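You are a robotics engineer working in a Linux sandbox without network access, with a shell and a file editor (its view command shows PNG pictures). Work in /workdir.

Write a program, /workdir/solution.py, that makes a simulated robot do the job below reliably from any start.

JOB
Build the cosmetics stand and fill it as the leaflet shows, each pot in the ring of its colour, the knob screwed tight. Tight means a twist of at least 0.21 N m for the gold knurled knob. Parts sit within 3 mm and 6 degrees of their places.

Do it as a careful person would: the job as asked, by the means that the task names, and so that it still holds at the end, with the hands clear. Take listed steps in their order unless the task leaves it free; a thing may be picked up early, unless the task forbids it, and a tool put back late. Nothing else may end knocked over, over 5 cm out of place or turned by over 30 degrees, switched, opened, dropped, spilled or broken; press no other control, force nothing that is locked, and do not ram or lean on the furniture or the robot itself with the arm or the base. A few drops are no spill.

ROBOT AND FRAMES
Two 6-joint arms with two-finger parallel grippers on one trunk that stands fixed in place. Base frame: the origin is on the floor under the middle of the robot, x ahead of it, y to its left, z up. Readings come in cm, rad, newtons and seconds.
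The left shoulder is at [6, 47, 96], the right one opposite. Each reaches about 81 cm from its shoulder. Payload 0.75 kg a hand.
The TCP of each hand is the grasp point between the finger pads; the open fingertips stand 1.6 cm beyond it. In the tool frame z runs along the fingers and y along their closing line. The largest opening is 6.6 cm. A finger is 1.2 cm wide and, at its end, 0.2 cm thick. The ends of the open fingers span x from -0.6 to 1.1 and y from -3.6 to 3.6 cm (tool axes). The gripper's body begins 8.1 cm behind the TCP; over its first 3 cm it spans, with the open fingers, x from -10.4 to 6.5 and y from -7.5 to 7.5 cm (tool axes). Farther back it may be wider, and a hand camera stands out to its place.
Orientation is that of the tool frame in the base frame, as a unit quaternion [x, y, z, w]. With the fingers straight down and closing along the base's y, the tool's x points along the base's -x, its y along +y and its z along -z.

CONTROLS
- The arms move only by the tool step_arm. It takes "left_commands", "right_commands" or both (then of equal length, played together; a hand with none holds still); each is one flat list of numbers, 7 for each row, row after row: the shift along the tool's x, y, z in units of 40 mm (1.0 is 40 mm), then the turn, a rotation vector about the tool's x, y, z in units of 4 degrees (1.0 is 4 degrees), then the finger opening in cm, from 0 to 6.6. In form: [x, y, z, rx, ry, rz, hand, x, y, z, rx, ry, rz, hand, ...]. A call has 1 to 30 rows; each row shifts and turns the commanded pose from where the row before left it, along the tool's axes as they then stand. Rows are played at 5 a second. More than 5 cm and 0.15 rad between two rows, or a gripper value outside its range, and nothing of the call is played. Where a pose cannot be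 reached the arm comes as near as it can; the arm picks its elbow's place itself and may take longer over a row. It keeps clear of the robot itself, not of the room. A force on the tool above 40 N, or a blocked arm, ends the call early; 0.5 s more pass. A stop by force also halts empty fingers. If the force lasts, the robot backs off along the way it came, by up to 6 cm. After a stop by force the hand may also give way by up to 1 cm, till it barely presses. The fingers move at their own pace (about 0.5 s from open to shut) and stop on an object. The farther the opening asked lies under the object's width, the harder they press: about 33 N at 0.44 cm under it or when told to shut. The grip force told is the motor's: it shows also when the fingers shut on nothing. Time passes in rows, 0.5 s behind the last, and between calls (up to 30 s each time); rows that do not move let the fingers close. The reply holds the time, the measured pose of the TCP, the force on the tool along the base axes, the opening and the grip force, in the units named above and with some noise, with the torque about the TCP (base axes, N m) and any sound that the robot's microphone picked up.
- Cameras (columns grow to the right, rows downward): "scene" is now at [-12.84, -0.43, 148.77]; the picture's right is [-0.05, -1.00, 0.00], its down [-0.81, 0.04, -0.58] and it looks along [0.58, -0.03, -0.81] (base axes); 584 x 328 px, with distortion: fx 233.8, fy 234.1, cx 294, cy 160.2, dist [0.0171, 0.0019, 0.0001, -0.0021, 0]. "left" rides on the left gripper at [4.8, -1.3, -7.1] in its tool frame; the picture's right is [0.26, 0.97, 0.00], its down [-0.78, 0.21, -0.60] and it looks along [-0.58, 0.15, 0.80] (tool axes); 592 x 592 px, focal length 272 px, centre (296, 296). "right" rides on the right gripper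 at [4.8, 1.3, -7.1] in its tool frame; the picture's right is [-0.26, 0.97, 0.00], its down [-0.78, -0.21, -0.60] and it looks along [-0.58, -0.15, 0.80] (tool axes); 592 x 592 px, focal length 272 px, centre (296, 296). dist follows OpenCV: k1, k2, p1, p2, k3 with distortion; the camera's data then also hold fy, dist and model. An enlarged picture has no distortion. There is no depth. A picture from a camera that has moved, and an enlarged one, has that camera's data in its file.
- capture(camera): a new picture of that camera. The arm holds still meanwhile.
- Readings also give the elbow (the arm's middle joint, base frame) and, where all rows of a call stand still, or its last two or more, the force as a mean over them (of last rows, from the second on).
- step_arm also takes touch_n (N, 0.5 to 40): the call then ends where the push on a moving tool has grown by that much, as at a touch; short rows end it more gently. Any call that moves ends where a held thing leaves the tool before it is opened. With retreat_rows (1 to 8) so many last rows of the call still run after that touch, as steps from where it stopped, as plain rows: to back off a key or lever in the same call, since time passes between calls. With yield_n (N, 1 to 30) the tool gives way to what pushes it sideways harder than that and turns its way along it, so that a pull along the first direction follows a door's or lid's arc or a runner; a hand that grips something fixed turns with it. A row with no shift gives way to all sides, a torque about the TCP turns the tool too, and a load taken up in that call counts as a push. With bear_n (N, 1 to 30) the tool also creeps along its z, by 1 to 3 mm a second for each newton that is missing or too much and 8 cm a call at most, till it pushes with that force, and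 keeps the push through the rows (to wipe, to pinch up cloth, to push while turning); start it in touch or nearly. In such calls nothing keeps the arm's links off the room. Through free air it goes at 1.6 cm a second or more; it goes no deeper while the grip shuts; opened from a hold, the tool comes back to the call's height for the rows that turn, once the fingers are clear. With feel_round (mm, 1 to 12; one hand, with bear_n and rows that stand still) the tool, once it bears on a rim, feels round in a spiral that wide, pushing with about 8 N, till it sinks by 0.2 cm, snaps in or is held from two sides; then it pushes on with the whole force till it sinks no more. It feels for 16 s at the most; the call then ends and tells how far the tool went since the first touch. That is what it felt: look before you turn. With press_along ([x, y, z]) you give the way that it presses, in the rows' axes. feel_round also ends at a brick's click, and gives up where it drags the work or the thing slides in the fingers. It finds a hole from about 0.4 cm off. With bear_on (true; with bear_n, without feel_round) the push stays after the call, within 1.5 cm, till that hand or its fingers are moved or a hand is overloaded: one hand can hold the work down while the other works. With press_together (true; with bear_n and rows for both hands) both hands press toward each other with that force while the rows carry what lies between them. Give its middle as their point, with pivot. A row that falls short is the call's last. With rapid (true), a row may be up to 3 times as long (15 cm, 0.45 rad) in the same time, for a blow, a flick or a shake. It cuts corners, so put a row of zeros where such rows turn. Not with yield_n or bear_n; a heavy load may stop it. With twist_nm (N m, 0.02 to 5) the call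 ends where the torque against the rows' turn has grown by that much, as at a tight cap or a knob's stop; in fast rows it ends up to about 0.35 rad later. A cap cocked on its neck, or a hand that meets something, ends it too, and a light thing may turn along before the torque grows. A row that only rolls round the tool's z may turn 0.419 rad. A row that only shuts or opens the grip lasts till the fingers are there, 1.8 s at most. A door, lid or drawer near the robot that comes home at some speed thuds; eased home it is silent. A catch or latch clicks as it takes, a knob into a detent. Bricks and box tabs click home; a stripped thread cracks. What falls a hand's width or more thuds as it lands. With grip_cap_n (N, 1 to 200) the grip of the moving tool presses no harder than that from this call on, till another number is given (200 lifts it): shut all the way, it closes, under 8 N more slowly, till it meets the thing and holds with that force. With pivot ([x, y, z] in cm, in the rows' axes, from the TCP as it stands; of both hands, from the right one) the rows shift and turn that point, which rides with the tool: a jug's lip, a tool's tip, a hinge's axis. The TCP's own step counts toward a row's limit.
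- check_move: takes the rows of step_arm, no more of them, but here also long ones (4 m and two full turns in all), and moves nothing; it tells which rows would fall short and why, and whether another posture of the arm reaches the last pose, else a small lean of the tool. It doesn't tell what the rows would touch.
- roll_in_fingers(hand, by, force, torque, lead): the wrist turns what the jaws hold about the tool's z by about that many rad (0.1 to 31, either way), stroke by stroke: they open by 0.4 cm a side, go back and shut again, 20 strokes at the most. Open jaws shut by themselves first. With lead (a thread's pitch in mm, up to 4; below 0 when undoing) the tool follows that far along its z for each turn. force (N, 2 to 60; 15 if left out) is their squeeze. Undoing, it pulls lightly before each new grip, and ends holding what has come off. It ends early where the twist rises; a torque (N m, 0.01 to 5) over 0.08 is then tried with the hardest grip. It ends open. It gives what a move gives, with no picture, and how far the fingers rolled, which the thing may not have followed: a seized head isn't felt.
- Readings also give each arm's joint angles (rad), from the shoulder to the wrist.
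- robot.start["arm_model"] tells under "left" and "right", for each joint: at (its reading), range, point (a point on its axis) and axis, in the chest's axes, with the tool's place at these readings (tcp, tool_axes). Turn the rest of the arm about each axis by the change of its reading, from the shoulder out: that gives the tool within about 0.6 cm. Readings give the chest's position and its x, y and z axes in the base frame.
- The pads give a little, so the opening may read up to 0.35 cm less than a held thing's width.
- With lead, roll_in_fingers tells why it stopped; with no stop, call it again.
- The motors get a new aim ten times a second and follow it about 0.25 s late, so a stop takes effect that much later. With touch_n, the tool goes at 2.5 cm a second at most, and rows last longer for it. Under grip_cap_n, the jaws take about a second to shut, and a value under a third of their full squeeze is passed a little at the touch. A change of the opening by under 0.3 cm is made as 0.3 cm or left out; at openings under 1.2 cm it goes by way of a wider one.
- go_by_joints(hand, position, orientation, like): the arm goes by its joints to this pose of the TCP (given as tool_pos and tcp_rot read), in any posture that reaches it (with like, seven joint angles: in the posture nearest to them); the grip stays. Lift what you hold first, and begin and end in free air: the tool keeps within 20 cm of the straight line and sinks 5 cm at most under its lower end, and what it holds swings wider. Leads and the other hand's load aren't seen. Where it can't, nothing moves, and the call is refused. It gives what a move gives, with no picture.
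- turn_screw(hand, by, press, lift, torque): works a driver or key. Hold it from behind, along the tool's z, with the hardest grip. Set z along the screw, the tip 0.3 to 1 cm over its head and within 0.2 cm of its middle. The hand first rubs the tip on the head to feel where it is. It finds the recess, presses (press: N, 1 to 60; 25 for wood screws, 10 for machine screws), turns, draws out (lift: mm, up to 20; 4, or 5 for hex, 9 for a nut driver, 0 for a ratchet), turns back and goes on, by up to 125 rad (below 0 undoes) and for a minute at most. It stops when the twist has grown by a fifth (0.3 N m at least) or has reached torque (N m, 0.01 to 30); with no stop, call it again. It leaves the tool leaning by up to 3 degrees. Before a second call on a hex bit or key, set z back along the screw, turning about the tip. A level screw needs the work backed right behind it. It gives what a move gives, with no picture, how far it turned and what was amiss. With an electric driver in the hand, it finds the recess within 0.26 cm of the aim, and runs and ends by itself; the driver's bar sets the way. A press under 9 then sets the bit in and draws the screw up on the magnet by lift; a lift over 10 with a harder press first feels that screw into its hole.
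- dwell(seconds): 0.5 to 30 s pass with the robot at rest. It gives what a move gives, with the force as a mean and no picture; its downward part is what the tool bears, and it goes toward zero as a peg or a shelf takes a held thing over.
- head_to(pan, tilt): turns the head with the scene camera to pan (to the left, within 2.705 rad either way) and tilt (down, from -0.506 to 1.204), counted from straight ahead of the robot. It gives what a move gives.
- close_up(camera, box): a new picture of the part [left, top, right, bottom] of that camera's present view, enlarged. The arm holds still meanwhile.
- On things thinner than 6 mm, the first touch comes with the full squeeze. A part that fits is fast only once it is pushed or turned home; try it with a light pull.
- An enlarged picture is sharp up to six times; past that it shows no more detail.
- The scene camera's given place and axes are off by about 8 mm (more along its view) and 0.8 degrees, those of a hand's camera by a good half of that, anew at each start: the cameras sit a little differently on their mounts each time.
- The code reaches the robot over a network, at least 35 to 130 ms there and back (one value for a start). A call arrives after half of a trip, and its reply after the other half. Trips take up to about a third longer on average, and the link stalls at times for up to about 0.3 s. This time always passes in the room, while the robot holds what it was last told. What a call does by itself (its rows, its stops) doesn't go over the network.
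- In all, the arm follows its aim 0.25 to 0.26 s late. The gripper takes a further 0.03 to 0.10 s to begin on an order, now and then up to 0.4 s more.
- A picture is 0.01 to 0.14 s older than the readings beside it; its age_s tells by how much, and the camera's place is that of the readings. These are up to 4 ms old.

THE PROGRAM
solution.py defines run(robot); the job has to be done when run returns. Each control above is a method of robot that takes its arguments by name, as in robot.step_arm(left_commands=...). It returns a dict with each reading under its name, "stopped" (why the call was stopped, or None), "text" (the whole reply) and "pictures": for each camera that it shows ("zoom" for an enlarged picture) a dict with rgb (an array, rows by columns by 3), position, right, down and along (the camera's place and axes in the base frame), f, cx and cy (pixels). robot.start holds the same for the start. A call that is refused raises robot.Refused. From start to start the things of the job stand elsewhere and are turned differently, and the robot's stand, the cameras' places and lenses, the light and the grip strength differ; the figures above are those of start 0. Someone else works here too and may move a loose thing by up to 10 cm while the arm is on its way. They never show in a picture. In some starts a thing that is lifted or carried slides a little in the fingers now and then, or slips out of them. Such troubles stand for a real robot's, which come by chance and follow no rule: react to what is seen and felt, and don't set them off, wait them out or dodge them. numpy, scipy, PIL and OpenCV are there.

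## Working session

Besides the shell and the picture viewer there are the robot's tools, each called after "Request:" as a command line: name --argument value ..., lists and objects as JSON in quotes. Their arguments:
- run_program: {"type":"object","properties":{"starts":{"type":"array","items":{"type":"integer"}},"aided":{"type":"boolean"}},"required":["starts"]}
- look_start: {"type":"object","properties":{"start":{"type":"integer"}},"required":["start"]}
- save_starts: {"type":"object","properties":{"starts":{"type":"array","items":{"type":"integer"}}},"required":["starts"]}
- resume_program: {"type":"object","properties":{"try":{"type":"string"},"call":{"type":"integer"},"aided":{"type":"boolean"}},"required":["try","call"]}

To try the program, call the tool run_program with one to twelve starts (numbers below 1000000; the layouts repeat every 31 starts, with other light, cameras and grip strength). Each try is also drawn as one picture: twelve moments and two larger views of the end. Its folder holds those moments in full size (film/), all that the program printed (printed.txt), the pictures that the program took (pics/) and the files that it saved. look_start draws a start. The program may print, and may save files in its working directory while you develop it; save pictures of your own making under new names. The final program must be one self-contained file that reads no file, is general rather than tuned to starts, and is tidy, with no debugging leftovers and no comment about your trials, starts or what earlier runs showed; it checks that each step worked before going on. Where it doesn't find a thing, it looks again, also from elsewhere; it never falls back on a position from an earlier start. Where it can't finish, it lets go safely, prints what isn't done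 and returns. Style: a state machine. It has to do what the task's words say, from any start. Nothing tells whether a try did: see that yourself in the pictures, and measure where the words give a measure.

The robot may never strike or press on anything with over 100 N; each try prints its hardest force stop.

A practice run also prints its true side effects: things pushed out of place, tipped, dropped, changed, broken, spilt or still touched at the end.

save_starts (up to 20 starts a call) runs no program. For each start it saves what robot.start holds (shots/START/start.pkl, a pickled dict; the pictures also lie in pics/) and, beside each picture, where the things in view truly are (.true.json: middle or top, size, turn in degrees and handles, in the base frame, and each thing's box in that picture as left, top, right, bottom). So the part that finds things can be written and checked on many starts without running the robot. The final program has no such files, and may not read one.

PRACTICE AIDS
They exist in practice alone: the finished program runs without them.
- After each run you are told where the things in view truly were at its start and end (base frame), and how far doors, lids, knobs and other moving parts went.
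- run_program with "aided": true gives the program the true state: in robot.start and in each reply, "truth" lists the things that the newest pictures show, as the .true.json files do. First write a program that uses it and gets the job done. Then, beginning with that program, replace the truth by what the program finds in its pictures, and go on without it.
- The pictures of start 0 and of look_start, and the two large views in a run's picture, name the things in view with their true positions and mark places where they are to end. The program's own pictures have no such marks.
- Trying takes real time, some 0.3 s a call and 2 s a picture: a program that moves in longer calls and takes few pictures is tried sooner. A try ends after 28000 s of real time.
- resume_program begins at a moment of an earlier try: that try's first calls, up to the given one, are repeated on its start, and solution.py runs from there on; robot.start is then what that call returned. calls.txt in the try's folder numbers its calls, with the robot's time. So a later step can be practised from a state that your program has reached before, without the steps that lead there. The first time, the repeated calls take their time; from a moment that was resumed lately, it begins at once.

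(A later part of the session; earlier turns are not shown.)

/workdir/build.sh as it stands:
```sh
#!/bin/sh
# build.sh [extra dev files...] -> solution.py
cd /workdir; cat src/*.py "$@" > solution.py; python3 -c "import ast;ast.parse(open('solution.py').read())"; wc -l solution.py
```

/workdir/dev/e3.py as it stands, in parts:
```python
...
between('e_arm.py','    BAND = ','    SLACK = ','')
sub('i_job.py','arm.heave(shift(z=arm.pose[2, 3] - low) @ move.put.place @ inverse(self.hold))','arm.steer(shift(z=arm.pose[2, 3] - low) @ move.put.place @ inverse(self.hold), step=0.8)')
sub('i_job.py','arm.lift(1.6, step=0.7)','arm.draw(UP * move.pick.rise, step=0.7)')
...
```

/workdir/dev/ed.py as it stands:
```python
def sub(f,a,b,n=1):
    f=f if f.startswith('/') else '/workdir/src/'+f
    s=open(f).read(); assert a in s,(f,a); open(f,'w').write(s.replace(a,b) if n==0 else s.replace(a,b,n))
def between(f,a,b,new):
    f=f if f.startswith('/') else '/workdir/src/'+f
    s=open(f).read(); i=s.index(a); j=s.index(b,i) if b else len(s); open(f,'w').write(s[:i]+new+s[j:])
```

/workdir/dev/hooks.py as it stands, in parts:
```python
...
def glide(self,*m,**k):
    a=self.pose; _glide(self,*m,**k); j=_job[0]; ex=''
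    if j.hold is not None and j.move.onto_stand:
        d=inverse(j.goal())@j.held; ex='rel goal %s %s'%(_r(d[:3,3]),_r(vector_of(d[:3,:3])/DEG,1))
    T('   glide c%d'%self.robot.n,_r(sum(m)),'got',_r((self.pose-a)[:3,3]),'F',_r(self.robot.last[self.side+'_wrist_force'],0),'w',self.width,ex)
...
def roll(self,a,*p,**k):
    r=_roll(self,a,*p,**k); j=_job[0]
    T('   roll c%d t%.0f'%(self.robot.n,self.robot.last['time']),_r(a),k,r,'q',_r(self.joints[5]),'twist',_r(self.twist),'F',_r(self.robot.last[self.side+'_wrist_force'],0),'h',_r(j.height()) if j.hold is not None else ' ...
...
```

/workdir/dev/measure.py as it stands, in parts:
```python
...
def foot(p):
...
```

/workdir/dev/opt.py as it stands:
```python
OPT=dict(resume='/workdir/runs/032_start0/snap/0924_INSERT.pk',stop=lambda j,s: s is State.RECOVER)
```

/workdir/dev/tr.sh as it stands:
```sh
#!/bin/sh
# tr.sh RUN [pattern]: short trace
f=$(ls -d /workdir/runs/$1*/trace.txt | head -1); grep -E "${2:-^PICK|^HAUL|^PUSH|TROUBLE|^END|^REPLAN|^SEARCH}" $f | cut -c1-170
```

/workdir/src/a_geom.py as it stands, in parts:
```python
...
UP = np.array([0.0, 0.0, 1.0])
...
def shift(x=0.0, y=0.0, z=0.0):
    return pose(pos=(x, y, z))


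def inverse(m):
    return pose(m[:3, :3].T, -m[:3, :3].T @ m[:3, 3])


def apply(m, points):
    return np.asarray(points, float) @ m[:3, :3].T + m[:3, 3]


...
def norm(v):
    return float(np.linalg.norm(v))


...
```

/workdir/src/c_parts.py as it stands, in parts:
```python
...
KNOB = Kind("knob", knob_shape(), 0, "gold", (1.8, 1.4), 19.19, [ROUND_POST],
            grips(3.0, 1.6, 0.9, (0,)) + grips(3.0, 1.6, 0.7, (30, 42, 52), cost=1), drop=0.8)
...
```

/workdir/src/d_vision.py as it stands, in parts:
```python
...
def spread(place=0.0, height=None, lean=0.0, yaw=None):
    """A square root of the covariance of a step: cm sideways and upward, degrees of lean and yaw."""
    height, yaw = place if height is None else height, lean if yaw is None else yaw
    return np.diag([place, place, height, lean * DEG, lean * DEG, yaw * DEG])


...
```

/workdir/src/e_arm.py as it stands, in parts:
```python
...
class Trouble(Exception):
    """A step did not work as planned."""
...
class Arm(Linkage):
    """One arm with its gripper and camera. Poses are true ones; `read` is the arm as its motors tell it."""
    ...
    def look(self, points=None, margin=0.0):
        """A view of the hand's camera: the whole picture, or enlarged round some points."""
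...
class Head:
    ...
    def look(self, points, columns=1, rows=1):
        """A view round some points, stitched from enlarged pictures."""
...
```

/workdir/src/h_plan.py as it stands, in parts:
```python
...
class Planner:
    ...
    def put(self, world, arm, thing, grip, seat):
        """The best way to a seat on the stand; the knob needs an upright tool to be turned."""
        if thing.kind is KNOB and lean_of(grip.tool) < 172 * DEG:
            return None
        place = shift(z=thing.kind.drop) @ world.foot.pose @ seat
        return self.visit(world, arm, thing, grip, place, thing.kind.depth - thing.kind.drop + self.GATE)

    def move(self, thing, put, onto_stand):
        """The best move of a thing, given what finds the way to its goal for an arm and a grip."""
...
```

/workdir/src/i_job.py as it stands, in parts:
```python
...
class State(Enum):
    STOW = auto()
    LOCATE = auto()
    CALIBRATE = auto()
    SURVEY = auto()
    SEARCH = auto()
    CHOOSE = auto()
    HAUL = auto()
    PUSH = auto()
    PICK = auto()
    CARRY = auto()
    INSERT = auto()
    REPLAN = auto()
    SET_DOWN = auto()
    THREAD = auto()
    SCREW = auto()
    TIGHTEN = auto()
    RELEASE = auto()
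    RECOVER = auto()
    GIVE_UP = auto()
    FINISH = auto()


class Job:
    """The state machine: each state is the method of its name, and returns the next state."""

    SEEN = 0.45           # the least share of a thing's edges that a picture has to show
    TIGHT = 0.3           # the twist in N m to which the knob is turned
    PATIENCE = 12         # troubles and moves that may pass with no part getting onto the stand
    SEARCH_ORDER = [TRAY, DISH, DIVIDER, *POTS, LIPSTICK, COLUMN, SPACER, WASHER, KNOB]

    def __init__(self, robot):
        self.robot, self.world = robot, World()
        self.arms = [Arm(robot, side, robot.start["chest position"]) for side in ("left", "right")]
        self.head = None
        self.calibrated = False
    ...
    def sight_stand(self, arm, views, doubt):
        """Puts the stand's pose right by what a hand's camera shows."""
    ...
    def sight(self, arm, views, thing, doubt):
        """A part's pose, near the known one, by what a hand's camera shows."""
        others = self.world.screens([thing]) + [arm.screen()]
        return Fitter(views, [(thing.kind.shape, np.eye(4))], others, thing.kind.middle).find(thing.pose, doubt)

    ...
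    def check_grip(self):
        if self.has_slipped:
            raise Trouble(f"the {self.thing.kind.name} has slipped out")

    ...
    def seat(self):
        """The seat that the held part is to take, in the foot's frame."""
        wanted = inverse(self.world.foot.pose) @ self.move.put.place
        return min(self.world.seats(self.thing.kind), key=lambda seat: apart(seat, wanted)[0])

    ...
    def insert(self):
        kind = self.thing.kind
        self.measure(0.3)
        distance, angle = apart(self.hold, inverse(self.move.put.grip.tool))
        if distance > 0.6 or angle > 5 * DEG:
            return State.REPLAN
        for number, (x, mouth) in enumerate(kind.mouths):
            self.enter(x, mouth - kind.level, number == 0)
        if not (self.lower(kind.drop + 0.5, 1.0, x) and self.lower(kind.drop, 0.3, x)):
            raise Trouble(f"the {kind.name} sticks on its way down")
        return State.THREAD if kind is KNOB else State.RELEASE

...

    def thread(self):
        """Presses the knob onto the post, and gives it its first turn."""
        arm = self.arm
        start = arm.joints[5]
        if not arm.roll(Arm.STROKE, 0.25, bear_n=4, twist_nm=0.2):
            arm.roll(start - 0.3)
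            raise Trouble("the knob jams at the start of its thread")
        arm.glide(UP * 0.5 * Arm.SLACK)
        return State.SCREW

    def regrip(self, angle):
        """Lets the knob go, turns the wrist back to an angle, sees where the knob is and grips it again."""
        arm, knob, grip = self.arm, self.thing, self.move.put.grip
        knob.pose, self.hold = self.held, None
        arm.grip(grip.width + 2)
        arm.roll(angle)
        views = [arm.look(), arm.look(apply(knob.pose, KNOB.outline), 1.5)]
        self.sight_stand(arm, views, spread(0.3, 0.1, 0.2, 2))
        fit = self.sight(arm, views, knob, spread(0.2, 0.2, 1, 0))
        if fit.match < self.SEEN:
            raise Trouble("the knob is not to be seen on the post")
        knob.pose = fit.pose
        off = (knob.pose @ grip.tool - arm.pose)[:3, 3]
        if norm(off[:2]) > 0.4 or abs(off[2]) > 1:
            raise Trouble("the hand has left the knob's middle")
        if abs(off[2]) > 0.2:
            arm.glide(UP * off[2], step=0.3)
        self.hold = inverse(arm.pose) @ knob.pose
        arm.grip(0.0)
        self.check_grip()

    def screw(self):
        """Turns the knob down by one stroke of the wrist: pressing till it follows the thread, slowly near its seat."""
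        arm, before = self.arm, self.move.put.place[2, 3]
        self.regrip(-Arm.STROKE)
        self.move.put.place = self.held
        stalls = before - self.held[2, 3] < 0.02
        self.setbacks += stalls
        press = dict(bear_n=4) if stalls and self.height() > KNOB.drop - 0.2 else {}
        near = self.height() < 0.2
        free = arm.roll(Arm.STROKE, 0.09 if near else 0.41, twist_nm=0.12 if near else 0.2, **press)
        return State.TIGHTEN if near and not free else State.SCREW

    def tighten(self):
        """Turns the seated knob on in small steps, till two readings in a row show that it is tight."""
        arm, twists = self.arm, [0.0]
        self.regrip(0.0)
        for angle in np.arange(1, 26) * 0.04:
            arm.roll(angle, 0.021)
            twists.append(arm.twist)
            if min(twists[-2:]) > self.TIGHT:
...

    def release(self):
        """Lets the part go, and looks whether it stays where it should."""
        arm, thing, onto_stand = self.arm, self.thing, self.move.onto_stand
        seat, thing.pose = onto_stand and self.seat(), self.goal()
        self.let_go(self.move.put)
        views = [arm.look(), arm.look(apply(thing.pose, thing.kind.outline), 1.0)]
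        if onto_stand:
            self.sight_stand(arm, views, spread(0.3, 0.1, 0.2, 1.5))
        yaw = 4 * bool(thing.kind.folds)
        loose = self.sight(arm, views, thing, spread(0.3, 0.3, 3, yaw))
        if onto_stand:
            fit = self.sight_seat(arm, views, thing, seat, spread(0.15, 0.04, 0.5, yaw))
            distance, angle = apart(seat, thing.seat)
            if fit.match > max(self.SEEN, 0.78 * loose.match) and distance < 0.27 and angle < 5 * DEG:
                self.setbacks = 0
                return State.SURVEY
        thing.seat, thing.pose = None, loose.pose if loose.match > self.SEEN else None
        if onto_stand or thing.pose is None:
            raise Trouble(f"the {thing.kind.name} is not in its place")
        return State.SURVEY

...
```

```bash
cd /workdir; cat runs/035_start0/trace.txt | sed 's/doubt mm.*//' | grep -v "grip" | cut -c1-160
```

```text
resumed /workdir/runs/032_start0/snap/0924_INSERT.pk time 1293.3
INSERT c924 t1293 real2 
   fit001 knob m0.68 n476 moved [0.05, 0.01, 0.03] [0.6, -0.6, -0.0] 
   fit002 foot m0.69 n1365 moved [-0.06, 0.06, 0.05] [-0.3, 0.2, -0.8] 
   settle True rounds 3 miss [-0.01, -0.0, 0.08] [-0.2, -0.5, 0.0]
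   fit003 knob m0.66 n474 moved [-0.0, -0.0, 0.0] [0.1, 0.1, 0.0] 
   fit004 foot m0.75 n1281 moved [-0.0, -0.01, -0.02] [-0.1, 0.1, -0.1] 
   glide c932 [0.0, 0.0, -1.41] got [0.04, -0.05, -1.28] F [1.0, 0.0, 4.0] w 2.82 rel goal [-0.01, -0.03, 0.88] [0.0, -0.7, 0.0]
   fit005 knob m0.64 n482 moved [-0.0, -0.0, 0.01] [-0.5, 0.8, 0.0] 
   fit006 foot m0.78 n1324 moved [-0.01, 0.01, -0.02] [-0.0, -0.1, -0.1] 
THREAD c934 t1303 real19 
   roll c935 t1307 2.7 {'bear_n': 4, 'twist_nm': 0.2} True q 2.63 twist 0.03 F [-0.0, -1.0, 6.0] h 0.7 
   glide c936 [0.0, 0.0, 0.5] got [-0.08, -0.03, 0.0] F [-9.0, -6.0, -4.0] w 2.82 rel goal [0.04, -0.06, 0.7] [0.7, 0.1, -0.0]
SCREW c936 t1308 real35 
   roll c938 t1313 -2.7 {} True q -2.76 twist 0.01 F [-0.0, -0.0, 2.0] h  
   fit007 foot m0.77 n1411 moved [-0.03, 0.0, 0.02] [0.1, -0.1, 0.7] 
   fit008 knob m0.61 n503 moved [0.01, -0.08, -0.0] [0.2, 0.2, 0.0] 
   roll c942 t1319 2.7 {'twist_nm': 0.2, 'bear_n': 4} True q 2.63 twist 0.04 F [3.0, 1.0, 13.0] h 0.5 
SCREW c942 t1319 real58 
   roll c944 t1324 -2.7 {} True q -2.75 twist 0.02 F [-6.0, -4.0, -2.0] h  
   fit009 foot m0.76 n1399 moved [-0.02, -0.04, 0.03] [-0.0, 0.0, -0.3] 
   fit010 knob m0.68 n512 moved [-0.14, -0.09, 0.11] [-0.4, -0.1, -0.0] 
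   glide c947 [0.0, 0.0, 0.79] got [0.09, 0.11, 0.58] F [-10.0, -6.0, -4.0] w 4.96 
   roll c949 t1331 2.7 {'twist_nm': 0.2} True q 2.63 twist 0.03 F [-9.0, -8.0, 0.0] h 0.51 
SCREW c949 t1331 real80 
   roll c951 t1336 -2.7 {} True q -2.75 twist -0.02 F [1.0, 0.0, 1.0] h  
   fit011 foot m0.79 n1412 moved [0.09, -0.14, -0.02] [-0.0, -0.0, -0.2] 
   fit012 knob m0.66 n494 moved [-0.06, 0.04, -0.07] [-0.4, -1.2, 0.0] 
   roll c955 t1342 2.7 {'twist_nm': 0.2} True q 2.63 twist 0.04 F [-7.0, -7.0, -0.0] h 0.33 
SCREW c955 t1342 real102 
   roll c957 t1346 -2.7 {} True q -2.76 twist 0.01 F [1.0, 1.0, 1.0] h  
   fit013 foot m0.80 n1362 moved [-0.03, -0.13, -0.0] [0.0, 0.0, -0.7] 
   fit014 knob m0.66 n487 moved [-0.17, -0.03, 0.03] [-0.1, -1.1, -0.0] 
   roll c961 t1353 2.7 {'twist_nm': 0.2} True q 2.63 twist 0.09 F [-3.0, -4.0, 1.0] h 0.2 
SCREW c961 t1353 real124 
   roll c963 t1357 -2.7 {} True q -2.76 twist 0.02 F [3.0, 2.0, 2.0] h  
   fit015 foot m0.79 n1304 moved [0.03, -0.0, -0.0] [0.0, -0.0, -0.0] 
   fit016 knob m0.68 n489 moved [-0.3, -0.01, 0.04] [-0.5, -1.1, 0.0] 
   roll c969 t1374 2.7 {'twist_nm': 0.12} True q 2.63 twist 0.03 F [-2.0, -3.0, -0.0] h 0.06 
SCREW c969 t1374 real187 
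   roll c971 t1378 -2.7 {} True q -2.76 twist -0.01 F [0.0, -1.0, -1.0] h  
   fit017 foot m0.80 n1252 moved [-0.05, 0.03, 0.02] [-0.0, -0.1, -0.4] 
   fit018 knob m0.67 n491 moved [-0.34, 0.04, 0.1] [-0.2, -1.2, -0.0] 
   roll c977 t1395 2.7 {'twist_nm': 0.12} True q 2.63 twist 0.05 F [-6.0, -5.0, -0.0] h -0.1 
SCREW c977 t1395 real250 
   roll c979 t1399 -2.7 {} True q -2.76 twist 0.03 F [1.0, 0.0, -0.0] h  
   fit019 foot m0.78 n1318 moved [-0.32, 0.45, 0.01] [-0.0, -0.0, -1.9] 
   fit020 knob m0.69 n482 moved [-0.26, -0.01, 0.15] [-0.4, -1.4, 0.0] 
   roll c984 t1411 2.7 {'twist_nm': 0.12} False q 0.34 twist -0.2 F [8.0, 6.0, 5.0] h -0.04 stopped in row 6 (right hand): the torque grew by the amount asked; 
TIGHTEN c984 t1411 real296 
   roll c986 t1413 0.0 {} True q -0.06 twist -0.02 F [2.0, 2.0, 2.0] h  
   fit021 foot m0.77 n1407 moved [-0.02, 0.05, -0.05] [-0.0, 0.1, -2.5] 
   fit022 knob m0.63 n486 moved [-0.05, 0.1, -0.02] [0.8, -0.8, 0.0] 
   roll c990 t1417 0.04 {} True q -0.06 twist 0.34 F [3.0, 2.0, 1.0] h -0.03 
   roll c991 t1418 0.08 {} True q -0.01 twist 0.25 F [-6.0, -5.0, 1.0] h -0.03 
   roll c992 t1419 0.12 {} True q 0.02 twist 0.32 F [6.0, 4.0, 4.0] h -0.0 
   roll c993 t1420 0.16 {} True q 0.06 twist 0.37 F [2.0, -0.0, 2.0] h 0.01 
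RELEASE c993 t1420 real319 
   glide c995 [0.0, -0.02, 7.7] got [-0.17, 0.09, 7.66] F [-9.0, -7.0, -5.0] w 4.56 
   fit023 foot m0.75 n1501 moved [-0.01, 0.04, -0.0] [-0.0, 0.0, -0.3] 
   fit024 knob m0.70 n383 moved [-0.01, -0.02, -0.0] [-0.1, 0.0, 0.0] 
   fit025 knob m0.69 n377 moved [-0.01, -0.06, -0.0] [-0.0, -0.0, -0.0] 
SURVEY c997 t1423 real325 
FINISH c1004 t1428 real330 
END c1004 t1428 real330
```

```bash
cd /workdir; python3 - <<'E'
import sys; sys.path.insert(0,'dev')
from ed import *
between('i_job.py','    def thread(self):','    def release(self):','''    def regrip(self, angle):
        """Lets the knob go, turns the wrist back to an angle, sees how high the knob is and grips it again."""
        arm, knob, grip = self.arm, self.thing, self.move.put.grip
        height = self.height()
        knob.pose, self.hold = self.held, None
        arm.grip(grip.width + 2)
        arm.roll(angle)
        views = [arm.look(), arm.look(apply(knob.pose, KNOB.outline), 1.5)]
        self.sight_stand(arm, views, spread(0.3, 0.1, 0.2, 2))
        knob.pose = self.world.foot.pose @ shift(z=KNOB.level + height)
        fit = self.sight(arm, views, knob, spread(0.03, 0.15))
        if fit.match < self.SEEN:
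            raise Trouble("the knob is not to be seen on the post")
        knob.pose = fit.pose
        off = (knob.pose @ grip.tool - arm.pose)[:3, 3]
        if norm(off[:2]) > 0.4 or abs(off[2]) > 1.2:
            raise Trouble("the hand has left the knob's middle")
        if abs(off[2]) > 0.2:
            arm.glide(UP * off[2], step=0.3)
        self.hold = inverse(arm.pose) @ knob.pose
        arm.grip(0.0)
        self.check_grip()

    def screw(self):
        """Turns the knob down by one stroke of the wrist: pressed on till the thread has it, slowly near its seat."""
        arm, before, seated = self.arm, self.height(), False
        if before > KNOB.drop - 0.15:
            arm.roll(Arm.STROKE, 0.25, twist_nm=0.2, bear_n=4)
            arm.glide(UP * 0.5 * Arm.SLACK)
        elif before > 0.2:
            arm.roll(Arm.STROKE, twist_nm=0.2)
        else:
            seated = not arm.roll(Arm.STROKE, 0.09, twist_nm=0.12)
        self.regrip(0.0 if seated else -Arm.STROKE)
        self.setbacks += before - self.height() < 0.02
        return State.TIGHTEN if seated else State.SCREW

    def tighten(self):
        """Turns the seated knob on in small steps, till two readings in a row show that it is tight."""
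        twists = [0.0]
        for angle in np.arange(1, 26) * 0.04:
            self.arm.roll(angle, 0.021)
            twists.append(self.arm.twist)
            if min(twists[-2:]) > self.TIGHT:
                return State.RELEASE
        self.setbacks += 2
        return State.SCREW

''')
sub('i_job.py','    THREAD = auto()\n','')
sub('i_job.py','State.THREAD if','State.SCREW if')
E
./build.sh dev/hooks.py
```

```text
2550 solution.py
```

Request:
resume_program --try "032_start0" --call 924

```text
start 0: the program ran to its end; ended at 1429 s after 85 calls; force stops 0; side effects: none; picture: runs/036_start0/film.png
truly, at the start (base frame, cm): cream stand foot middle [53.0, 0.8, 85.3], turned -90.0 degrees; grooved cream column middle [33.5, -10.9, 77.5], turned -56.0 degrees; small green pot middle [42.1, -43.9, 76.1], turned -174.0 degrees; pink divider middle [60.0, -14.2, 78.0], turned 0.0 degrees; red lipstick middle [34.4, -23.0, 77.6], turned -51.0 degrees; small blue pot middle [39.8, -32.1, 77.1], turned -166.0 degrees; pink divider middle [60.0, -18.2, 78.0], turned 0.0 degrees; red lipstick middle [53.4, -21.6, 78.6], turned 158.0 degrees; small yellow pot middle [37.0, 1.3, 77.1], turned 24.0 degrees; pink divider middle [60.0, -22.2, 78.0], turned 0.0 degrees; red lipstick middle [62.3, -41.4, 77.6], turned 100.0 degrees; small purple pot middle [50.0, -28.5, 77.1], turned -101.0 degrees; pink divider middle [60.0, -26.2, 78.0], turned 0.0 degrees; red lipstick middle [42.0, -21.3, 78.6], turned -35.0 degrees; cream lipstick tray middle [64.0, 33.4, 76.3], turned 35.0 degrees; gold spacer middle [53.3, -11.7, 78.3], turned -80.0 degrees
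truly, at the end (base frame, cm): cream stand foot middle [45.6, -18.4, 85.3], turned 22.0 degrees; small green pot middle [47.7, -13.1, 78.1], turned -73.0 degrees; pink divider middle [43.6, -13.3, 79.0], turned -67.0 degrees; red lipstick middle [47.4, -13.7, 87.1], turned 43.0 degrees; small blue pot middle [40.3, -16.2, 78.1], turned -114.0 degrees; pink divider middle [40.6, -20.4, 79.0], turned 23.0 degrees; small yellow pot middle [43.4, -23.6, 78.1], turned 151.0 degrees; red lipstick middle [41.0, -16.5, 87.1], turned 167.0 degrees; red lipstick middle [43.6, -23.0, 87.1], turned 123.0 degrees; cream lipstick tray middle [45.6, -18.4, 84.3], turned 23.0 degrees; pink top dish middle [45.6, -18.4, 93.0], turned -161.0 degrees; gold knurled knob middle [45.6, -18.4, 95.5], turned -122.0 degrees
done
```

```bash
cd /workdir; cat runs/036_start0/trace.txt | sed 's/doubt mm.*//' | grep -v "grip" | cut -c1-160
```

```text
resumed /workdir/runs/032_start0/snap/0924_INSERT.pk time 1293.3
INSERT c924 t1293 real3 
   fit001 knob m0.68 n476 moved [0.05, 0.01, 0.03] [0.6, -0.6, -0.0] 
   fit002 foot m0.69 n1365 moved [-0.06, 0.06, 0.05] [-0.3, 0.2, -0.9] 
   settle True rounds 3 miss [-0.0, -0.03, 0.03] [-0.0, -0.4, 0.0]
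   fit003 knob m0.65 n475 moved [-0.0, 0.0, 0.0] [0.1, 0.1, 0.0] 
   fit004 foot m0.75 n1267 moved [-0.01, -0.01, -0.02] [-0.1, 0.0, -0.1] 
   glide c932 [0.0, 0.0, -1.37] got [0.09, -0.01, -1.28] F [1.0, 0.0, 4.0] w 2.79 rel goal [0.04, -0.05, 0.84] [0.1, -0.4, -0.0]
   fit005 knob m0.53 n469 moved [-0.02, -0.01, 0.01] [-0.3, 0.3, 0.0] 
   fit006 foot m0.78 n1323 moved [-0.01, 0.0, -0.01] [-0.1, -0.0, -0.0] 
SCREW c934 t1303 real20 
   roll c935 t1307 2.7 {'twist_nm': 0.2, 'bear_n': 4} True q 2.63 twist 0.02 F [4.0, 2.0, 7.0] h 0.68 
   glide c936 [0.0, 0.0, 0.5] got [-0.02, -0.01, 0.01] F [-3.0, -4.0, -2.0] w 2.79 rel goal [0.02, -0.01, 0.69] [0.5, -0.3, 0.0]
   roll c938 t1312 -2.7 {} True q -2.76 twist 0.03 F [-8.0, -5.0, -2.0] h  
   fit007 foot m0.77 n1419 moved [0.05, 0.01, 0.04] [0.1, -0.1, 0.4] 
   fit008 knob m0.64 n490 moved [-0.03, -0.07, -0.0] [0.0, 0.0, 0.0] 
SCREW c941 t1315 real47 
   roll c942 t1320 2.7 {'twist_nm': 0.2, 'bear_n': 4} True q 2.63 twist 0.06 F [-4.0, -4.0, 10.0] h 0.51 
   glide c943 [0.0, 0.0, 0.5] got [-0.02, 0.0, 0.01] F [-10.0, -7.0, -1.0] w 2.88 rel goal [-0.04, 0.01, 0.52] [-0.3, -0.1, 0.0]
   roll c945 t1326 -2.7 {} True q -2.75 twist -0.03 F [0.0, 0.0, 2.0] h  
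   fit009 foot m0.78 n1400 moved [-0.0, -0.05, -0.03] [0.0, -0.0, -0.4] 
   fit010 knob m0.60 n499 moved [-0.03, -0.06, 0.07] [0.0, 0.0, 0.0] 
   glide c948 [0.0, 0.0, 0.33] got [-0.02, 0.07, 0.02] F [-8.0, -5.0, -4.0] w 4.99 
SCREW c949 t1329 real76 
   roll c950 t1334 2.7 {'twist_nm': 0.2, 'bear_n': 4} True q 2.63 twist 0.05 F [-2.0, -3.0, 9.0] h 0.5 
   glide c951 [0.0, 0.0, 0.5] got [-0.03, -0.01, 0.01] F [-10.0, -10.0, -0.0] w 2.76 rel goal [-0.03, 0.14, 0.51] [-0.3, -0.4, -0.0]
   roll c953 t1340 -2.7 {} True q -2.75 twist 0.01 F [-8.0, -6.0, -1.0] h  
   fit011 foot m0.80 n1405 moved [0.01, -0.07, 0.01] [0.0, 0.0, -0.4] 
   fit012 knob m0.61 n498 moved [-0.03, -0.06, -0.02] [0.0, 0.0, 0.0] 
   glide c956 [0.0, 0.0, 0.31] got [-0.01, 0.04, 0.02] F [-8.0, -6.0, -4.0] w 4.96 
SCREW c957 t1343 real107 
   roll c958 t1346 2.7 {'twist_nm': 0.2} True q 2.64 twist 0.02 F [0.0, -1.0, 1.0] h 0.48 
   roll c960 t1351 -2.7 {} True q -2.74 twist -0.01 F [-3.0, -3.0, -1.0] h  
   fit013 foot m0.78 n1404 moved [-0.17, 0.1, -0.01] [-0.0, -0.0, -0.9] 
   fit014 knob m0.67 n500 moved [-0.03, -0.06, -0.11] [0.0, 0.0, 0.0] 
SCREW c963 t1353 real129 
   roll c964 t1357 2.7 {'twist_nm': 0.2} True q 2.63 twist 0.05 F [2.0, 0.0, -0.0] h 0.38 
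   roll c966 t1361 -2.7 {} True q -2.75 twist 0.06 F [0.0, -0.0, -0.0] h  
   fit015 foot m0.80 n1448 moved [-0.03, 0.01, 0.01] [0.0, -0.0, -1.5] 
   fit016 knob m0.66 n503 moved [-0.01, -0.06, -0.12] [0.0, 0.0, 0.0] 
SCREW c969 t1364 real151 
   roll c970 t1367 2.7 {'twist_nm': 0.2} True q 2.64 twist 0.04 F [-7.0, -6.0, -0.0] h 0.16 
   roll c972 t1372 -2.7 {} True q -2.75 twist -0.02 F [2.0, 0.0, 1.0] h  
   fit017 foot m0.81 n1437 moved [-0.03, -0.02, 0.01] [-0.0, -0.1, -3.0] 
   fit018 knob m0.67 n505 moved [0.0, -0.07, -0.01] [0.0, 0.0, 0.0] 
SCREW c975 t1375 real175 
   roll c977 t1389 2.7 {'twist_nm': 0.12} True q 2.64 twist 0.04 F [1.0, 1.0, 0.0] h 0.01 
   roll c979 t1393 -2.7 {} True q -2.75 twist 0.03 F [4.0, 3.0, 0.0] h  
   fit019 foot m0.82 n1443 moved [-0.04, -0.03, -0.0] [-0.0, -0.0, -0.6] 
   fit020 knob m0.69 n488 moved [0.01, -0.07, 0.03] [0.0, 0.0, 0.0] 
SCREW c982 t1396 real241 
   roll c984 t1407 2.7 {'twist_nm': 0.12} False q 0.34 twist -0.18 F [8.0, 6.0, 5.0] h -0.01 stopped in row 6 (right hand): the torque grew by the amount asked;
   roll c986 t1408 0.0 {} True q -0.05 twist -0.01 F [-2.0, -1.0, -1.0] h  
   fit021 foot m0.78 n1402 moved [-0.01, 0.12, -0.02] [-0.0, 0.2, -0.7] 
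   fit022 knob m0.67 n484 moved [0.0, -0.07, -0.02] [0.0, 0.0, 0.0] 
TIGHTEN c989 t1412 real291 
   roll c990 t1413 0.04 {} True q -0.05 twist 0.32 F [4.0, 1.0, -0.0] h -0.05 
   roll c991 t1414 0.08 {} True q -0.01 twist 0.28 F [-6.0, -4.0, 0.0] h -0.05 
   roll c992 t1415 0.12 {} True q 0.02 twist 0.27 F [6.0, 4.0, 4.0] h -0.06 
   roll c993 t1416 0.16 {} True q 0.07 twist 0.36 F [4.0, 4.0, 4.0] h -0.07 
   roll c994 t1417 0.2 {} True q 0.13 twist 0.19 F [4.0, 3.0, 4.0] h -0.06 
   roll c995 t1418 0.24 {} True q 0.16 twist 0.21 F [-0.0, 1.0, 2.0] h -0.06 
   roll c996 t1419 0.28 {} True q 0.2 twist 0.22 F [1.0, 1.0, 1.0] h -0.06 
   roll c997 t1420 0.32 {} True q 0.23 twist 0.32 F [-1.0, -1.0, 0.0] h -0.04 
   roll c998 t1421 0.36 {} True q 0.26 twist 0.34 F [-2.0, -1.0, 0.0] h -0.03 
RELEASE c998 t1421 real322 
   glide c1000 [0.0, -0.02, 7.7] got [-0.09, -0.05, 7.84] F [-12.0, -8.0, -5.0] w 4.5 
   fit023 foot m0.75 n1579 moved [0.08, 0.26, -0.03] [-0.1, 0.1, -1.1] 
   fit024 knob m0.74 n375 moved [0.09, 0.21, -0.04] [0.1, -0.1, 0.0] 
   fit025 knob m0.73 n374 moved [-0.02, -0.07, -0.0] [0.1, -0.1, 0.0] 
SURVEY c1002 t1424 real328 
FINISH c1009 t1428 real334 
END c1009 t1428 real334
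```

View /workdir/runs/036_start0/film.png

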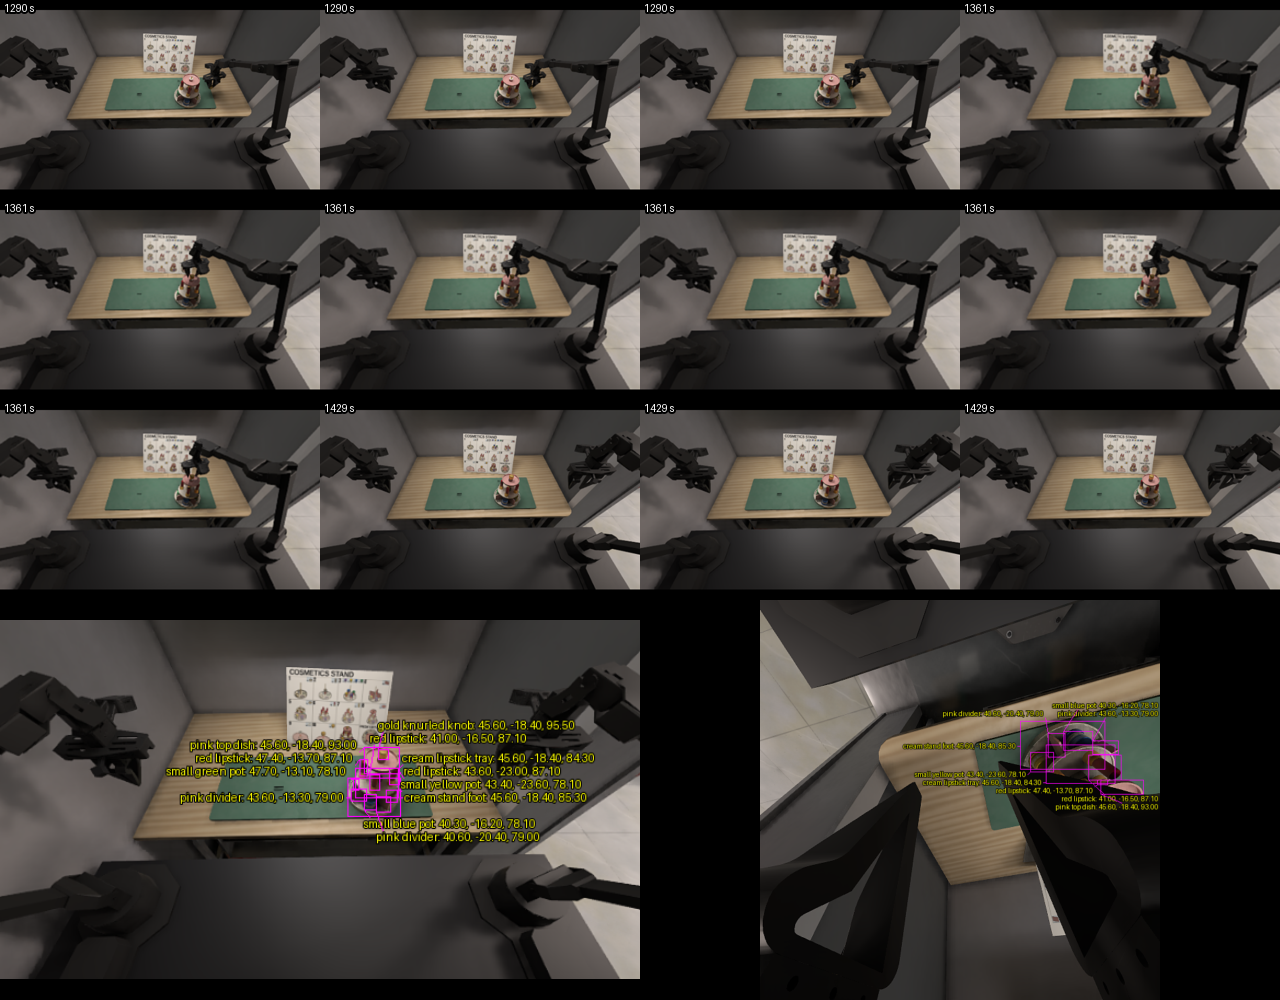

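```bash
cd /workdir; python3 - <<'E'
import sys; sys.path.insert(0,'dev')
from ed import *
between('i_job.py','    def tighten(self):','    def release(self):','''    def tighten(self):
        """Turns the seated knob on in small steps, till two readings show that it is well over tight."""
        twists = [0.0]
        for angle in np.arange(1, 26) * 0.04:
            self.arm.roll(angle, 0.021)
            twists = sorted([*twists, self.arm.twist])
            if twists[-2] > 1.5 * self.TIGHT:
                break
        if twists[-2] < 1.2 * self.TIGHT:
            raise Trouble("the knob does not get tight")
        return State.RELEASE

''')
sub('i_job.py','TIGHT = 0.3           # the twist in N m to which the knob is turned','TIGHT = 0.21          # the twist in N m that the knob has to take')
E
echo "OPT={}" > dev/opt.py; ./build.sh dev/hooks.py
```

```text
2551 solution.py
```

Request:
run_program --starts '[1,2,3,4]'

```text
start 1: the program ran to its end; ended at 1594 s after 1232 calls; force stops 0; side effects: none; picture: runs/037_start1/film.png
truly, at the start (base frame, cm): cream stand foot middle [49.5, 9.1, 85.3], turned -91.0 degrees; grooved cream column middle [34.2, 5.2, 78.5], turned 78.0 degrees; small green pot middle [55.3, -34.0, 76.1], turned 126.0 degrees; pink divider middle [55.0, -4.2, 78.0], turned 0.0 degrees; red lipstick middle [60.2, -27.2, 78.6], turned -37.0 degrees; small blue pot middle [35.8, -31.7, 76.1], turned -104.0 degrees; pink divider middle [55.0, -8.2, 78.0], turned 0.0 degrees; red lipstick middle [45.2, -10.1, 78.6], turned -163.0 degrees; small yellow pot middle [27.3, 13.4, 76.1], turned 42.0 degrees; pink divider middle [55.0, -12.2, 78.0], turned 0.0 degrees; red lipstick middle [29.7, -15.4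, 77.6], turned 15.0 degrees; small purple pot middle [45.2, -32.2, 76.1], turned -124.0 degrees; pink divider middle [55.0, -16.2, 78.0], turned 0.0 degrees; red lipstick middle [28.9, -10.4, 77.6], turned 83.0 degrees; cream lipstick tray middle [60.3, 46.8, 76.3], turned 23.0 degrees; gold spacer middle [46.7, 38.0, 78.3], turned -116.0 degrees
truly, at the end (base frame, cm): cream stand foot middle [39.1, 10.7, 85.3], turned -10.0 degrees; pink divider middle [38.1, 5.4, 79.0], turned 79.0 degrees; red lipstick middle [35.2, 7.6, 87.1], turned 0.0 degrees; small blue pot middle [35.9, 15.4, 78.1], turned 97.0 degrees; small yellow pot middle [34.4, 7.4, 78.1], turned 45.0 degrees; pink divider middle [34.0, 11.6, 79.0], turned -11.0 degrees; red lipstick middle [35.9, 14.6, 87.1], turned 39.0 degrees; pink divider middle [40.0, 15.7, 79.0], turned -101.0 degrees; cream lipstick tray middle [39.1, 10.7, 84.3], turned -96.0 degrees; pink top dish middle [39.1, 10.7, 93.0], turned 50.0 degrees; gold knurled knob middle [39.1, 10.7, 95.5], turned -14.0 degrees
insert: the purple pot is not to be seen in the hand
insert: the purple pot is not to be seen in the hand
carry: the right arm stopped: stopped in row 5 (right hand): the held thing left the tool; the commanded pose is now the measured one
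insert: the stand is not where it was
done

start 2: the program ran to its end; ended at 764 s after 590 calls; force stops 1, the hardest at 41 N; side effects: none; picture: runs/037_start2/film.png
truly, at the start (base frame, cm): cream stand foot middle [51.2, 2.1, 85.3], turned 2.0 degrees; grooved cream column middle [27.5, 29.4, 77.5], turned 82.0 degrees; small green pot middle [26.3, -29.6, 76.0], turned -93.0 degrees; pink divider middle [55.0, -9.2, 78.0], turned 0.0 degrees; red lipstick middle [59.1, -31.0, 78.6], turned -153.0 degrees; small blue pot middle [43.0, -28.9, 77.1], turned -54.0 degrees; pink divider middle [55.0, -13.2, 78.0], turned 0.0 degrees; red lipstick middle [43.7, -40.6, 77.6], turned 52.0 degrees; small yellow pot middle [28.9, -1.5, 76.6], turned -176.0 degrees; pink divider middle [55.0, -17.2, 78.0], turned 0.0 degrees; red lipstick middle [54.3, -37.2, 75.0], turned 178.0 degrees; small purple pot middle [44.9, -22.0, 77.1], turned -55.0 degrees; pink divider middle [55.0, -21.2, 78.0], turned 0.0 degrees; red lipstick middle [35.0, -24.4, 78.6], turned 148.0 degrees; cream lipstick tray middle [56.9, 41.3, 76.3], turned 105.0 degrees; gold spacer middle [40.0, 18.2, 78.3], turned 146.0 degrees
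truly, at the end (base frame, cm): cream stand foot middle [37.8, -0.8, 85.3], turned 2.0 degrees; grooved cream column middle [37.9, -0.8, 79.5], turned 2.0 degrees; small green pot middle [26.3, -29.6, 76.0], turned -93.0 degrees; pink divider middle [55.0, -9.2, 78.0], turned 0.0 degrees; red lipstick middle [59.1, -31.0, 78.6], turned -153.0 degrees; small blue pot middle [33.6, 3.1, 78.1], turned 68.0 degrees; pink divider middle [55.0, -13.2, 78.0], turned 0.0 degrees; red lipstick middle [43.7, -40.6, 77.6], turned 52.0 degrees; small yellow pot middle [34.0, -5.0, 78.1], turned 116.0 degrees; pink divider middle [55.0, -17.2, 78.0], turned 0.0 degrees; red lipstick middle [54.3, -37.2, 75.0], turned 178.0 degrees; small purple pot middle [41.9, -4.8, 78.1], turned -24.0 degrees; pink divider middle [55.0, -21.2, 78.0], turned 0.0 degrees; red lipstick middle [35.0, -24.4, 78.6], turned 148.0 degrees; cream lipstick tray middle [56.9, 41.3, 76.3], turned 105.0 degrees; gold spacer middle [40.0, 18.2, 78.3], turned 146.0 degrees
insert: the right arm stopped: stopped in row 5 (right hand): the force on the tool passed its limit at 41 N (the readings are from after the stop); the commanded pose is now the measured one
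choose: there is no way to move the green pot
choose: there is no way to move the green pot
choose: there is no way to move the green pot
choose: there is no way to move the green pot
choose: there is no way to move the green pot
choose: there is no way to move the green pot
choose: there is no way to move the green pot
choose: there is no way to move the green pot
choose: there is no way to move the green pot
choose: there is no way to move the green pot
choose: there is no way to move the green pot
choose: there is no way to move the green pot
choose: there is no way to move the green pot
not done: 1 x green pot, 4 x divider, 1 x tray, 4 x lipstick, 1 x spacer, 1 x dish, 1 x washer, 1 x knob

start 3: the program ran to its end; ended at 1370 s after 1059 calls; force stops 0; side effects: none; picture: runs/037_start3/film.png
truly, at the start (base frame, cm): cream stand foot middle [38.0, 5.8, 85.3], turned -90.0 degrees; grooved cream column middle [23.8, 4.8, 78.5], turned 49.0 degrees; small green pot middle [47.8, -28.8, 77.1], turned -162.0 degrees; pink divider middle [45.0, -9.2, 78.0], turned 0.0 degrees; red lipstick middle [27.5, -37.1, 77.6], turned 8.0 degrees; small blue pot middle [39.6, -37.2, 76.1], turned -156.0 degrees; pink divider middle [45.0, -13.2, 78.0], turned 0.0 degrees; red lipstick middle [33.0, -38.1, 77.6], turned 129.0 degrees; small yellow pot middle [51.5, 5.3, 77.1], turned 155.0 degrees; pink divider middle [45.0, -17.2, 78.0], turned 0.0 degrees; red lipstick middle [49.8, -39.7, 77.6], turned -65.0 degrees; small purple pot middle [22.4, -19.6, 77.1], turned -135.0 degrees; pink divider middle [45.0, -21.2, 78.0], turned 0.0 degrees; red lipstick middle [34.1, -20.6, 78.6], turned 32.0 degrees; cream lipstick tray middle [48.8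, 41.3, 76.3], turned -67.0 degrees; gold spacer middle [40.2, 19.6, 78.3], turned -124.0 degrees
truly, at the end (base frame, cm): cream stand foot middle [39.6, 0.3, 86.0], turned -20.0 degrees; grooved cream column middle [39.7, -0.1, 80.2], turned -19.0 degrees; small green pot middle [44.9, 2.2, 78.8], turned 103.0 degrees; pink divider middle [41.5, 4.8, 79.4], turned -111.0 degrees; red lipstick middle [27.5, -37.1, 77.6], turned 8.0 degrees; small blue pot middle [37.4, 4.9, 78.4], turned -147.0 degrees; pink divider middle [44.7, -1.9, 80.0], turned 159.0 degrees; red lipstick middle [33.0, -38.1, 77.6], turned 129.0 degrees; small yellow pot middle [34.6, -2.6, 78.9], turned -180.0 degrees; pink divider middle [37.8, -5.2, 80.1], turned 69.0 degrees; red lipstick middle [49.8, -39.7, 77.6], turned -65.0 degrees; small purple pot middle [42.1, -5.4, 79.3], turned -140.0 degrees; pink divider middle [45.6, -21.2, 78.0], turned 0.0 degrees; red lipstick middle [26.4, 8.7, 78.6], turned -88.0 degrees; cream lipstick tray middle [48.8, 41.3, 76.3], turned -67.0 degrees; gold spacer middle [40.2, 19.6, 78.3], turned -124.0 degrees
insert: the divider sticks on its way down
insert: the divider sticks on its way down
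insert: the stand is not where it was
insert: the stand is not where it was
insert: the stand is not where it was
insert: the stand is not where it was
insert: the stand is not where it was
insert: the stand is not where it was
insert: the stand is not where it was
insert: the stand is not where it was
insert: the stand is not where it was
insert: the stand is not where it was
insert: the stand is not where it was
not done: 1 x divider, 1 x tray, 4 x lipstick, 1 x spacer, 1 x dish, 1 x washer, 1 x knob

start 4: the program ran to its end; ended at 1351 s after 983 calls; force stops 0; side effects: none; picture: runs/037_start4/film.png
truly, at the start (base frame, cm): cream stand foot middle [48.0, 5.8, 85.3], turned -90.0 degrees; grooved cream column middle [56.9, 25.5, 78.5], turned 42.0 degrees; small green pot middle [42.2, -38.3, 76.1], turned -105.0 degrees; pink divider middle [55.0, -9.2, 78.0], turned 0.0 degrees; red lipstick middle [58.8, -30.1, 78.6], turned -18.0 degrees; small blue pot middle [32.1, -34.9, 76.6], turned -149.0 degrees; pink divider middle [55.0, -13.2, 78.0], turned 0.0 degrees; red lipstick middle [51.8, -31.7, 78.6], turned 171.0 degrees; small yellow pot middle [45.9, -9.3, 77.1], turned 84.0 degrees; pink divider middle [55.0, -17.2, 78.0], turned 0.0 degrees; red lipstick middle [49.1, -36.4, 77.6], turned -16.0 degrees; small purple pot middle [57.4, -37.3, 76.1], turned -94.0 degrees; pink divider middle [55.0, -21.2, 78.0], turned 0.0 degrees; red lipstick middle [27.4, -27.9, 75.0], turned -90.0 degrees; cream lipstick tray middle [54.7, 39.9, 76.3], turned 115.0 degrees; gold spacer middle [29.7, 10.5, 77.3], turned 167.0 degrees
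truly, at the end (base frame, cm): cream stand foot middle [39.8, 1.0, 85.3], turned -17.0 degrees; grooved cream column middle [39.8, 1.0, 79.5], turned 75.0 degrees; pink divider middle [41.3, 6.1, 79.0], turned -107.0 degrees; red lipstick middle [35.4, -1.3, 87.1], turned 41.0 degrees; small blue pot middle [37.0, 6.0, 78.1], turned -165.0 degrees; pink divider middle [44.7, -0.4, 79.0], turned 162.0 degrees; red lipstick middle [42.1, -3.4, 87.1], turned -43.0 degrees; small yellow pot middle [34.8, -1.7, 78.1], turned 84.0 degrees; pink divider middle [38.4, -3.9, 79.0], turned 72.0 degrees; red lipstick middle [37.4, 5.4, 87.1], turned -131.0 degrees; small purple pot middle [42.5, -4.0, 78.1], turned 41.0 degrees; pink divider middle [34.6, 2.6, 79.0], turned -17.0 degrees; red lipstick middle [27.4, -27.9, 75.0], turned -90.0 degrees; cream lipstick tray middle [39.8, 1.0, 84.3], turned 163.0 degrees; gold spacer middle [29.7, 10.5, 77.3], turned 167.0 degrees; pink top dish middle [37.3, 35.8, 75.8], turned -90.0 degrees
haul: the stand is not where it was
choose: there is no way to move the lipstick
choose: there is no way to move the lipstick
choose: there is no way to move the lipstick
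choose: there is no way to move the lipstick
choose: there is no way to move the lipstick
choose: there is no way to move the lipstick
choose: there is no way to move the lipstick
choose: there is no way to move the lipstick
choose: there is no way to move the lipstick
choose: there is no way to move the lipstick
choose: there is no way to move the lipstick
choose: there is no way to move the lipstick
choose: there is no way to move the lipstick
not done: 1 x lipstick, 1 x spacer, 1 x dish, 1 x washer, 1 x knob
```

```bash
cd /workdir; ls runs | tail -4; for r in 037 038 039 040; do echo "== $r"; dev/tr.sh $r; done
```

```text
037_start1
037_start2
037_start3
037_start4
== 037
PICK c69 t91 real80 column l57 cost 2.8 from [34.0, 5.0, 75.0] lean 0
HAUL c122 t156 real164 HAUL l30 to (37,0) +0
PICK c149 t192 real211 yellow pot r30 cost 1.2 from [27.1, 13.2, 74.0] lean 0
PICK c182 t235 real258 purple pot r30 cost 1.4 from [45.3, -32.5, 74.0] lean 0
  TROUBLE the purple pot is not to be seen in the hand
REPLAN c205 t268 real288 
  TROUBLE the purple pot is not to be seen in the hand
REPLAN c218 t280 real303 
PICK c235 t296 real329 green pot r20 cost 2.0 from [55.4, -34.2, 74.0] lean 0
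PICK c275 t344 real379 purple pot r20 cost 2.3 from [47.2, -25.4, 75.0] lean 0
HAUL c309 t385 real431 HAUL l30 to (37,-0) -60
PICK c333 t423 real477 blue pot r20 cost 3.7 from [35.8, -32.0, 74.0] lean 0
  TROUBLE the right arm stopped: stopped in row 5 (right hand): the held thing left the tool; the commanded pose is now the measured one
PICK c352 t446 real496 blue pot r42 cost 3.4 from [38.6, -32.7, 76.0] lean 89
PICK c355 t452 real501 blue pot r42 cost 3.7 from [32.9, -32.8, 75.8] lean 89
PICK c385 t491 real547 divider r40 cost 2.0 from [54.9, -8.3, 75.0] lean 0
PICK c431 t543 real621 divider r32 cost 2.5 from [54.9, -16.4, 75.0] lean 0
HAUL c480 t604 real705 HAUL r30 to (38,-0) +60
PICK c506 t641 real759 divider r32 cost 2.6 from [54.8, -4.3, 75.0] lean 0
PICK c560 t704 real853 ASIDE lipstick l45 cost 3.8 from [45.1, -10.3, 75.0] lean 0
HAUL c587 t745 real908 HAUL r30 to (39,-0) +59
HAUL c612 t781 real966 HAUL r30 to (40,-0) +30
PICK c639 t816 real1017 divider r40 cost 1.9 from [54.9, -12.3, 75.0] lean 0
PICK c681 t865 real1090 tray l35 cost 4.5 from [59.8, 46.7, 75.0] lean 1
PICK c729 t923 real1160 lipstick r35 cost 0.2 from [60.3, -27.4, 75.0] lean 0
PICK c761 t959 real1213 lipstick l35 cost 0.2 from [28.8, -10.7, 74.0] lean 0
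PICK c803 t1010 real1268 lipstick l35 cost 0.6 from [29.7, -15.7, 74.0] lean 0
PICK c848 t1065 real1336 lipstick l25 cost 3.3 from [43.4, 16.8, 75.0] lean 0
  TROUBLE the stand is not where it was
REPLAN c884 t1127 real1472 
PICK c901 t1144 real1497 lipstick l25 cost 5.3 from [54.3, 44.9, 75.1] lean 0
PICK c939 t1187 real1554 spacer l35 cost 1.3 from [46.4, 37.9, 75.0] lean 0
PICK c978 t1235 real1627 dish l28 cost 4.2 from [35.6, 45.2, 75.0] lean 0
PICK c1017 t1283 real1698 washer l20 cost 3.9 from [44.2, 26.7, 75.7] lean 0
PUSH c1083 t1369 real1864 HAUL r40 to (39,11) +0
PICK c1110 t1406 real1945 ASIDE knob l30 cost 3.1 from [36.1, 22.8, 75.0] lean 0
PICK c1136 t1439 real1984 knob l0 cost 0.4 from [52.7, 37.7, 75.0] lean 0
END c1232 t1593 real2332
== 038
== 039
== 040ls: cannot access '/workdir/runs/038*/trace.txt': No such file or directory
ls: cannot access '/workdir/runs/039*/trace.txt': No such file or directory
ls: cannot access '/workdir/runs/040*/trace.txt': No such file or directory
```

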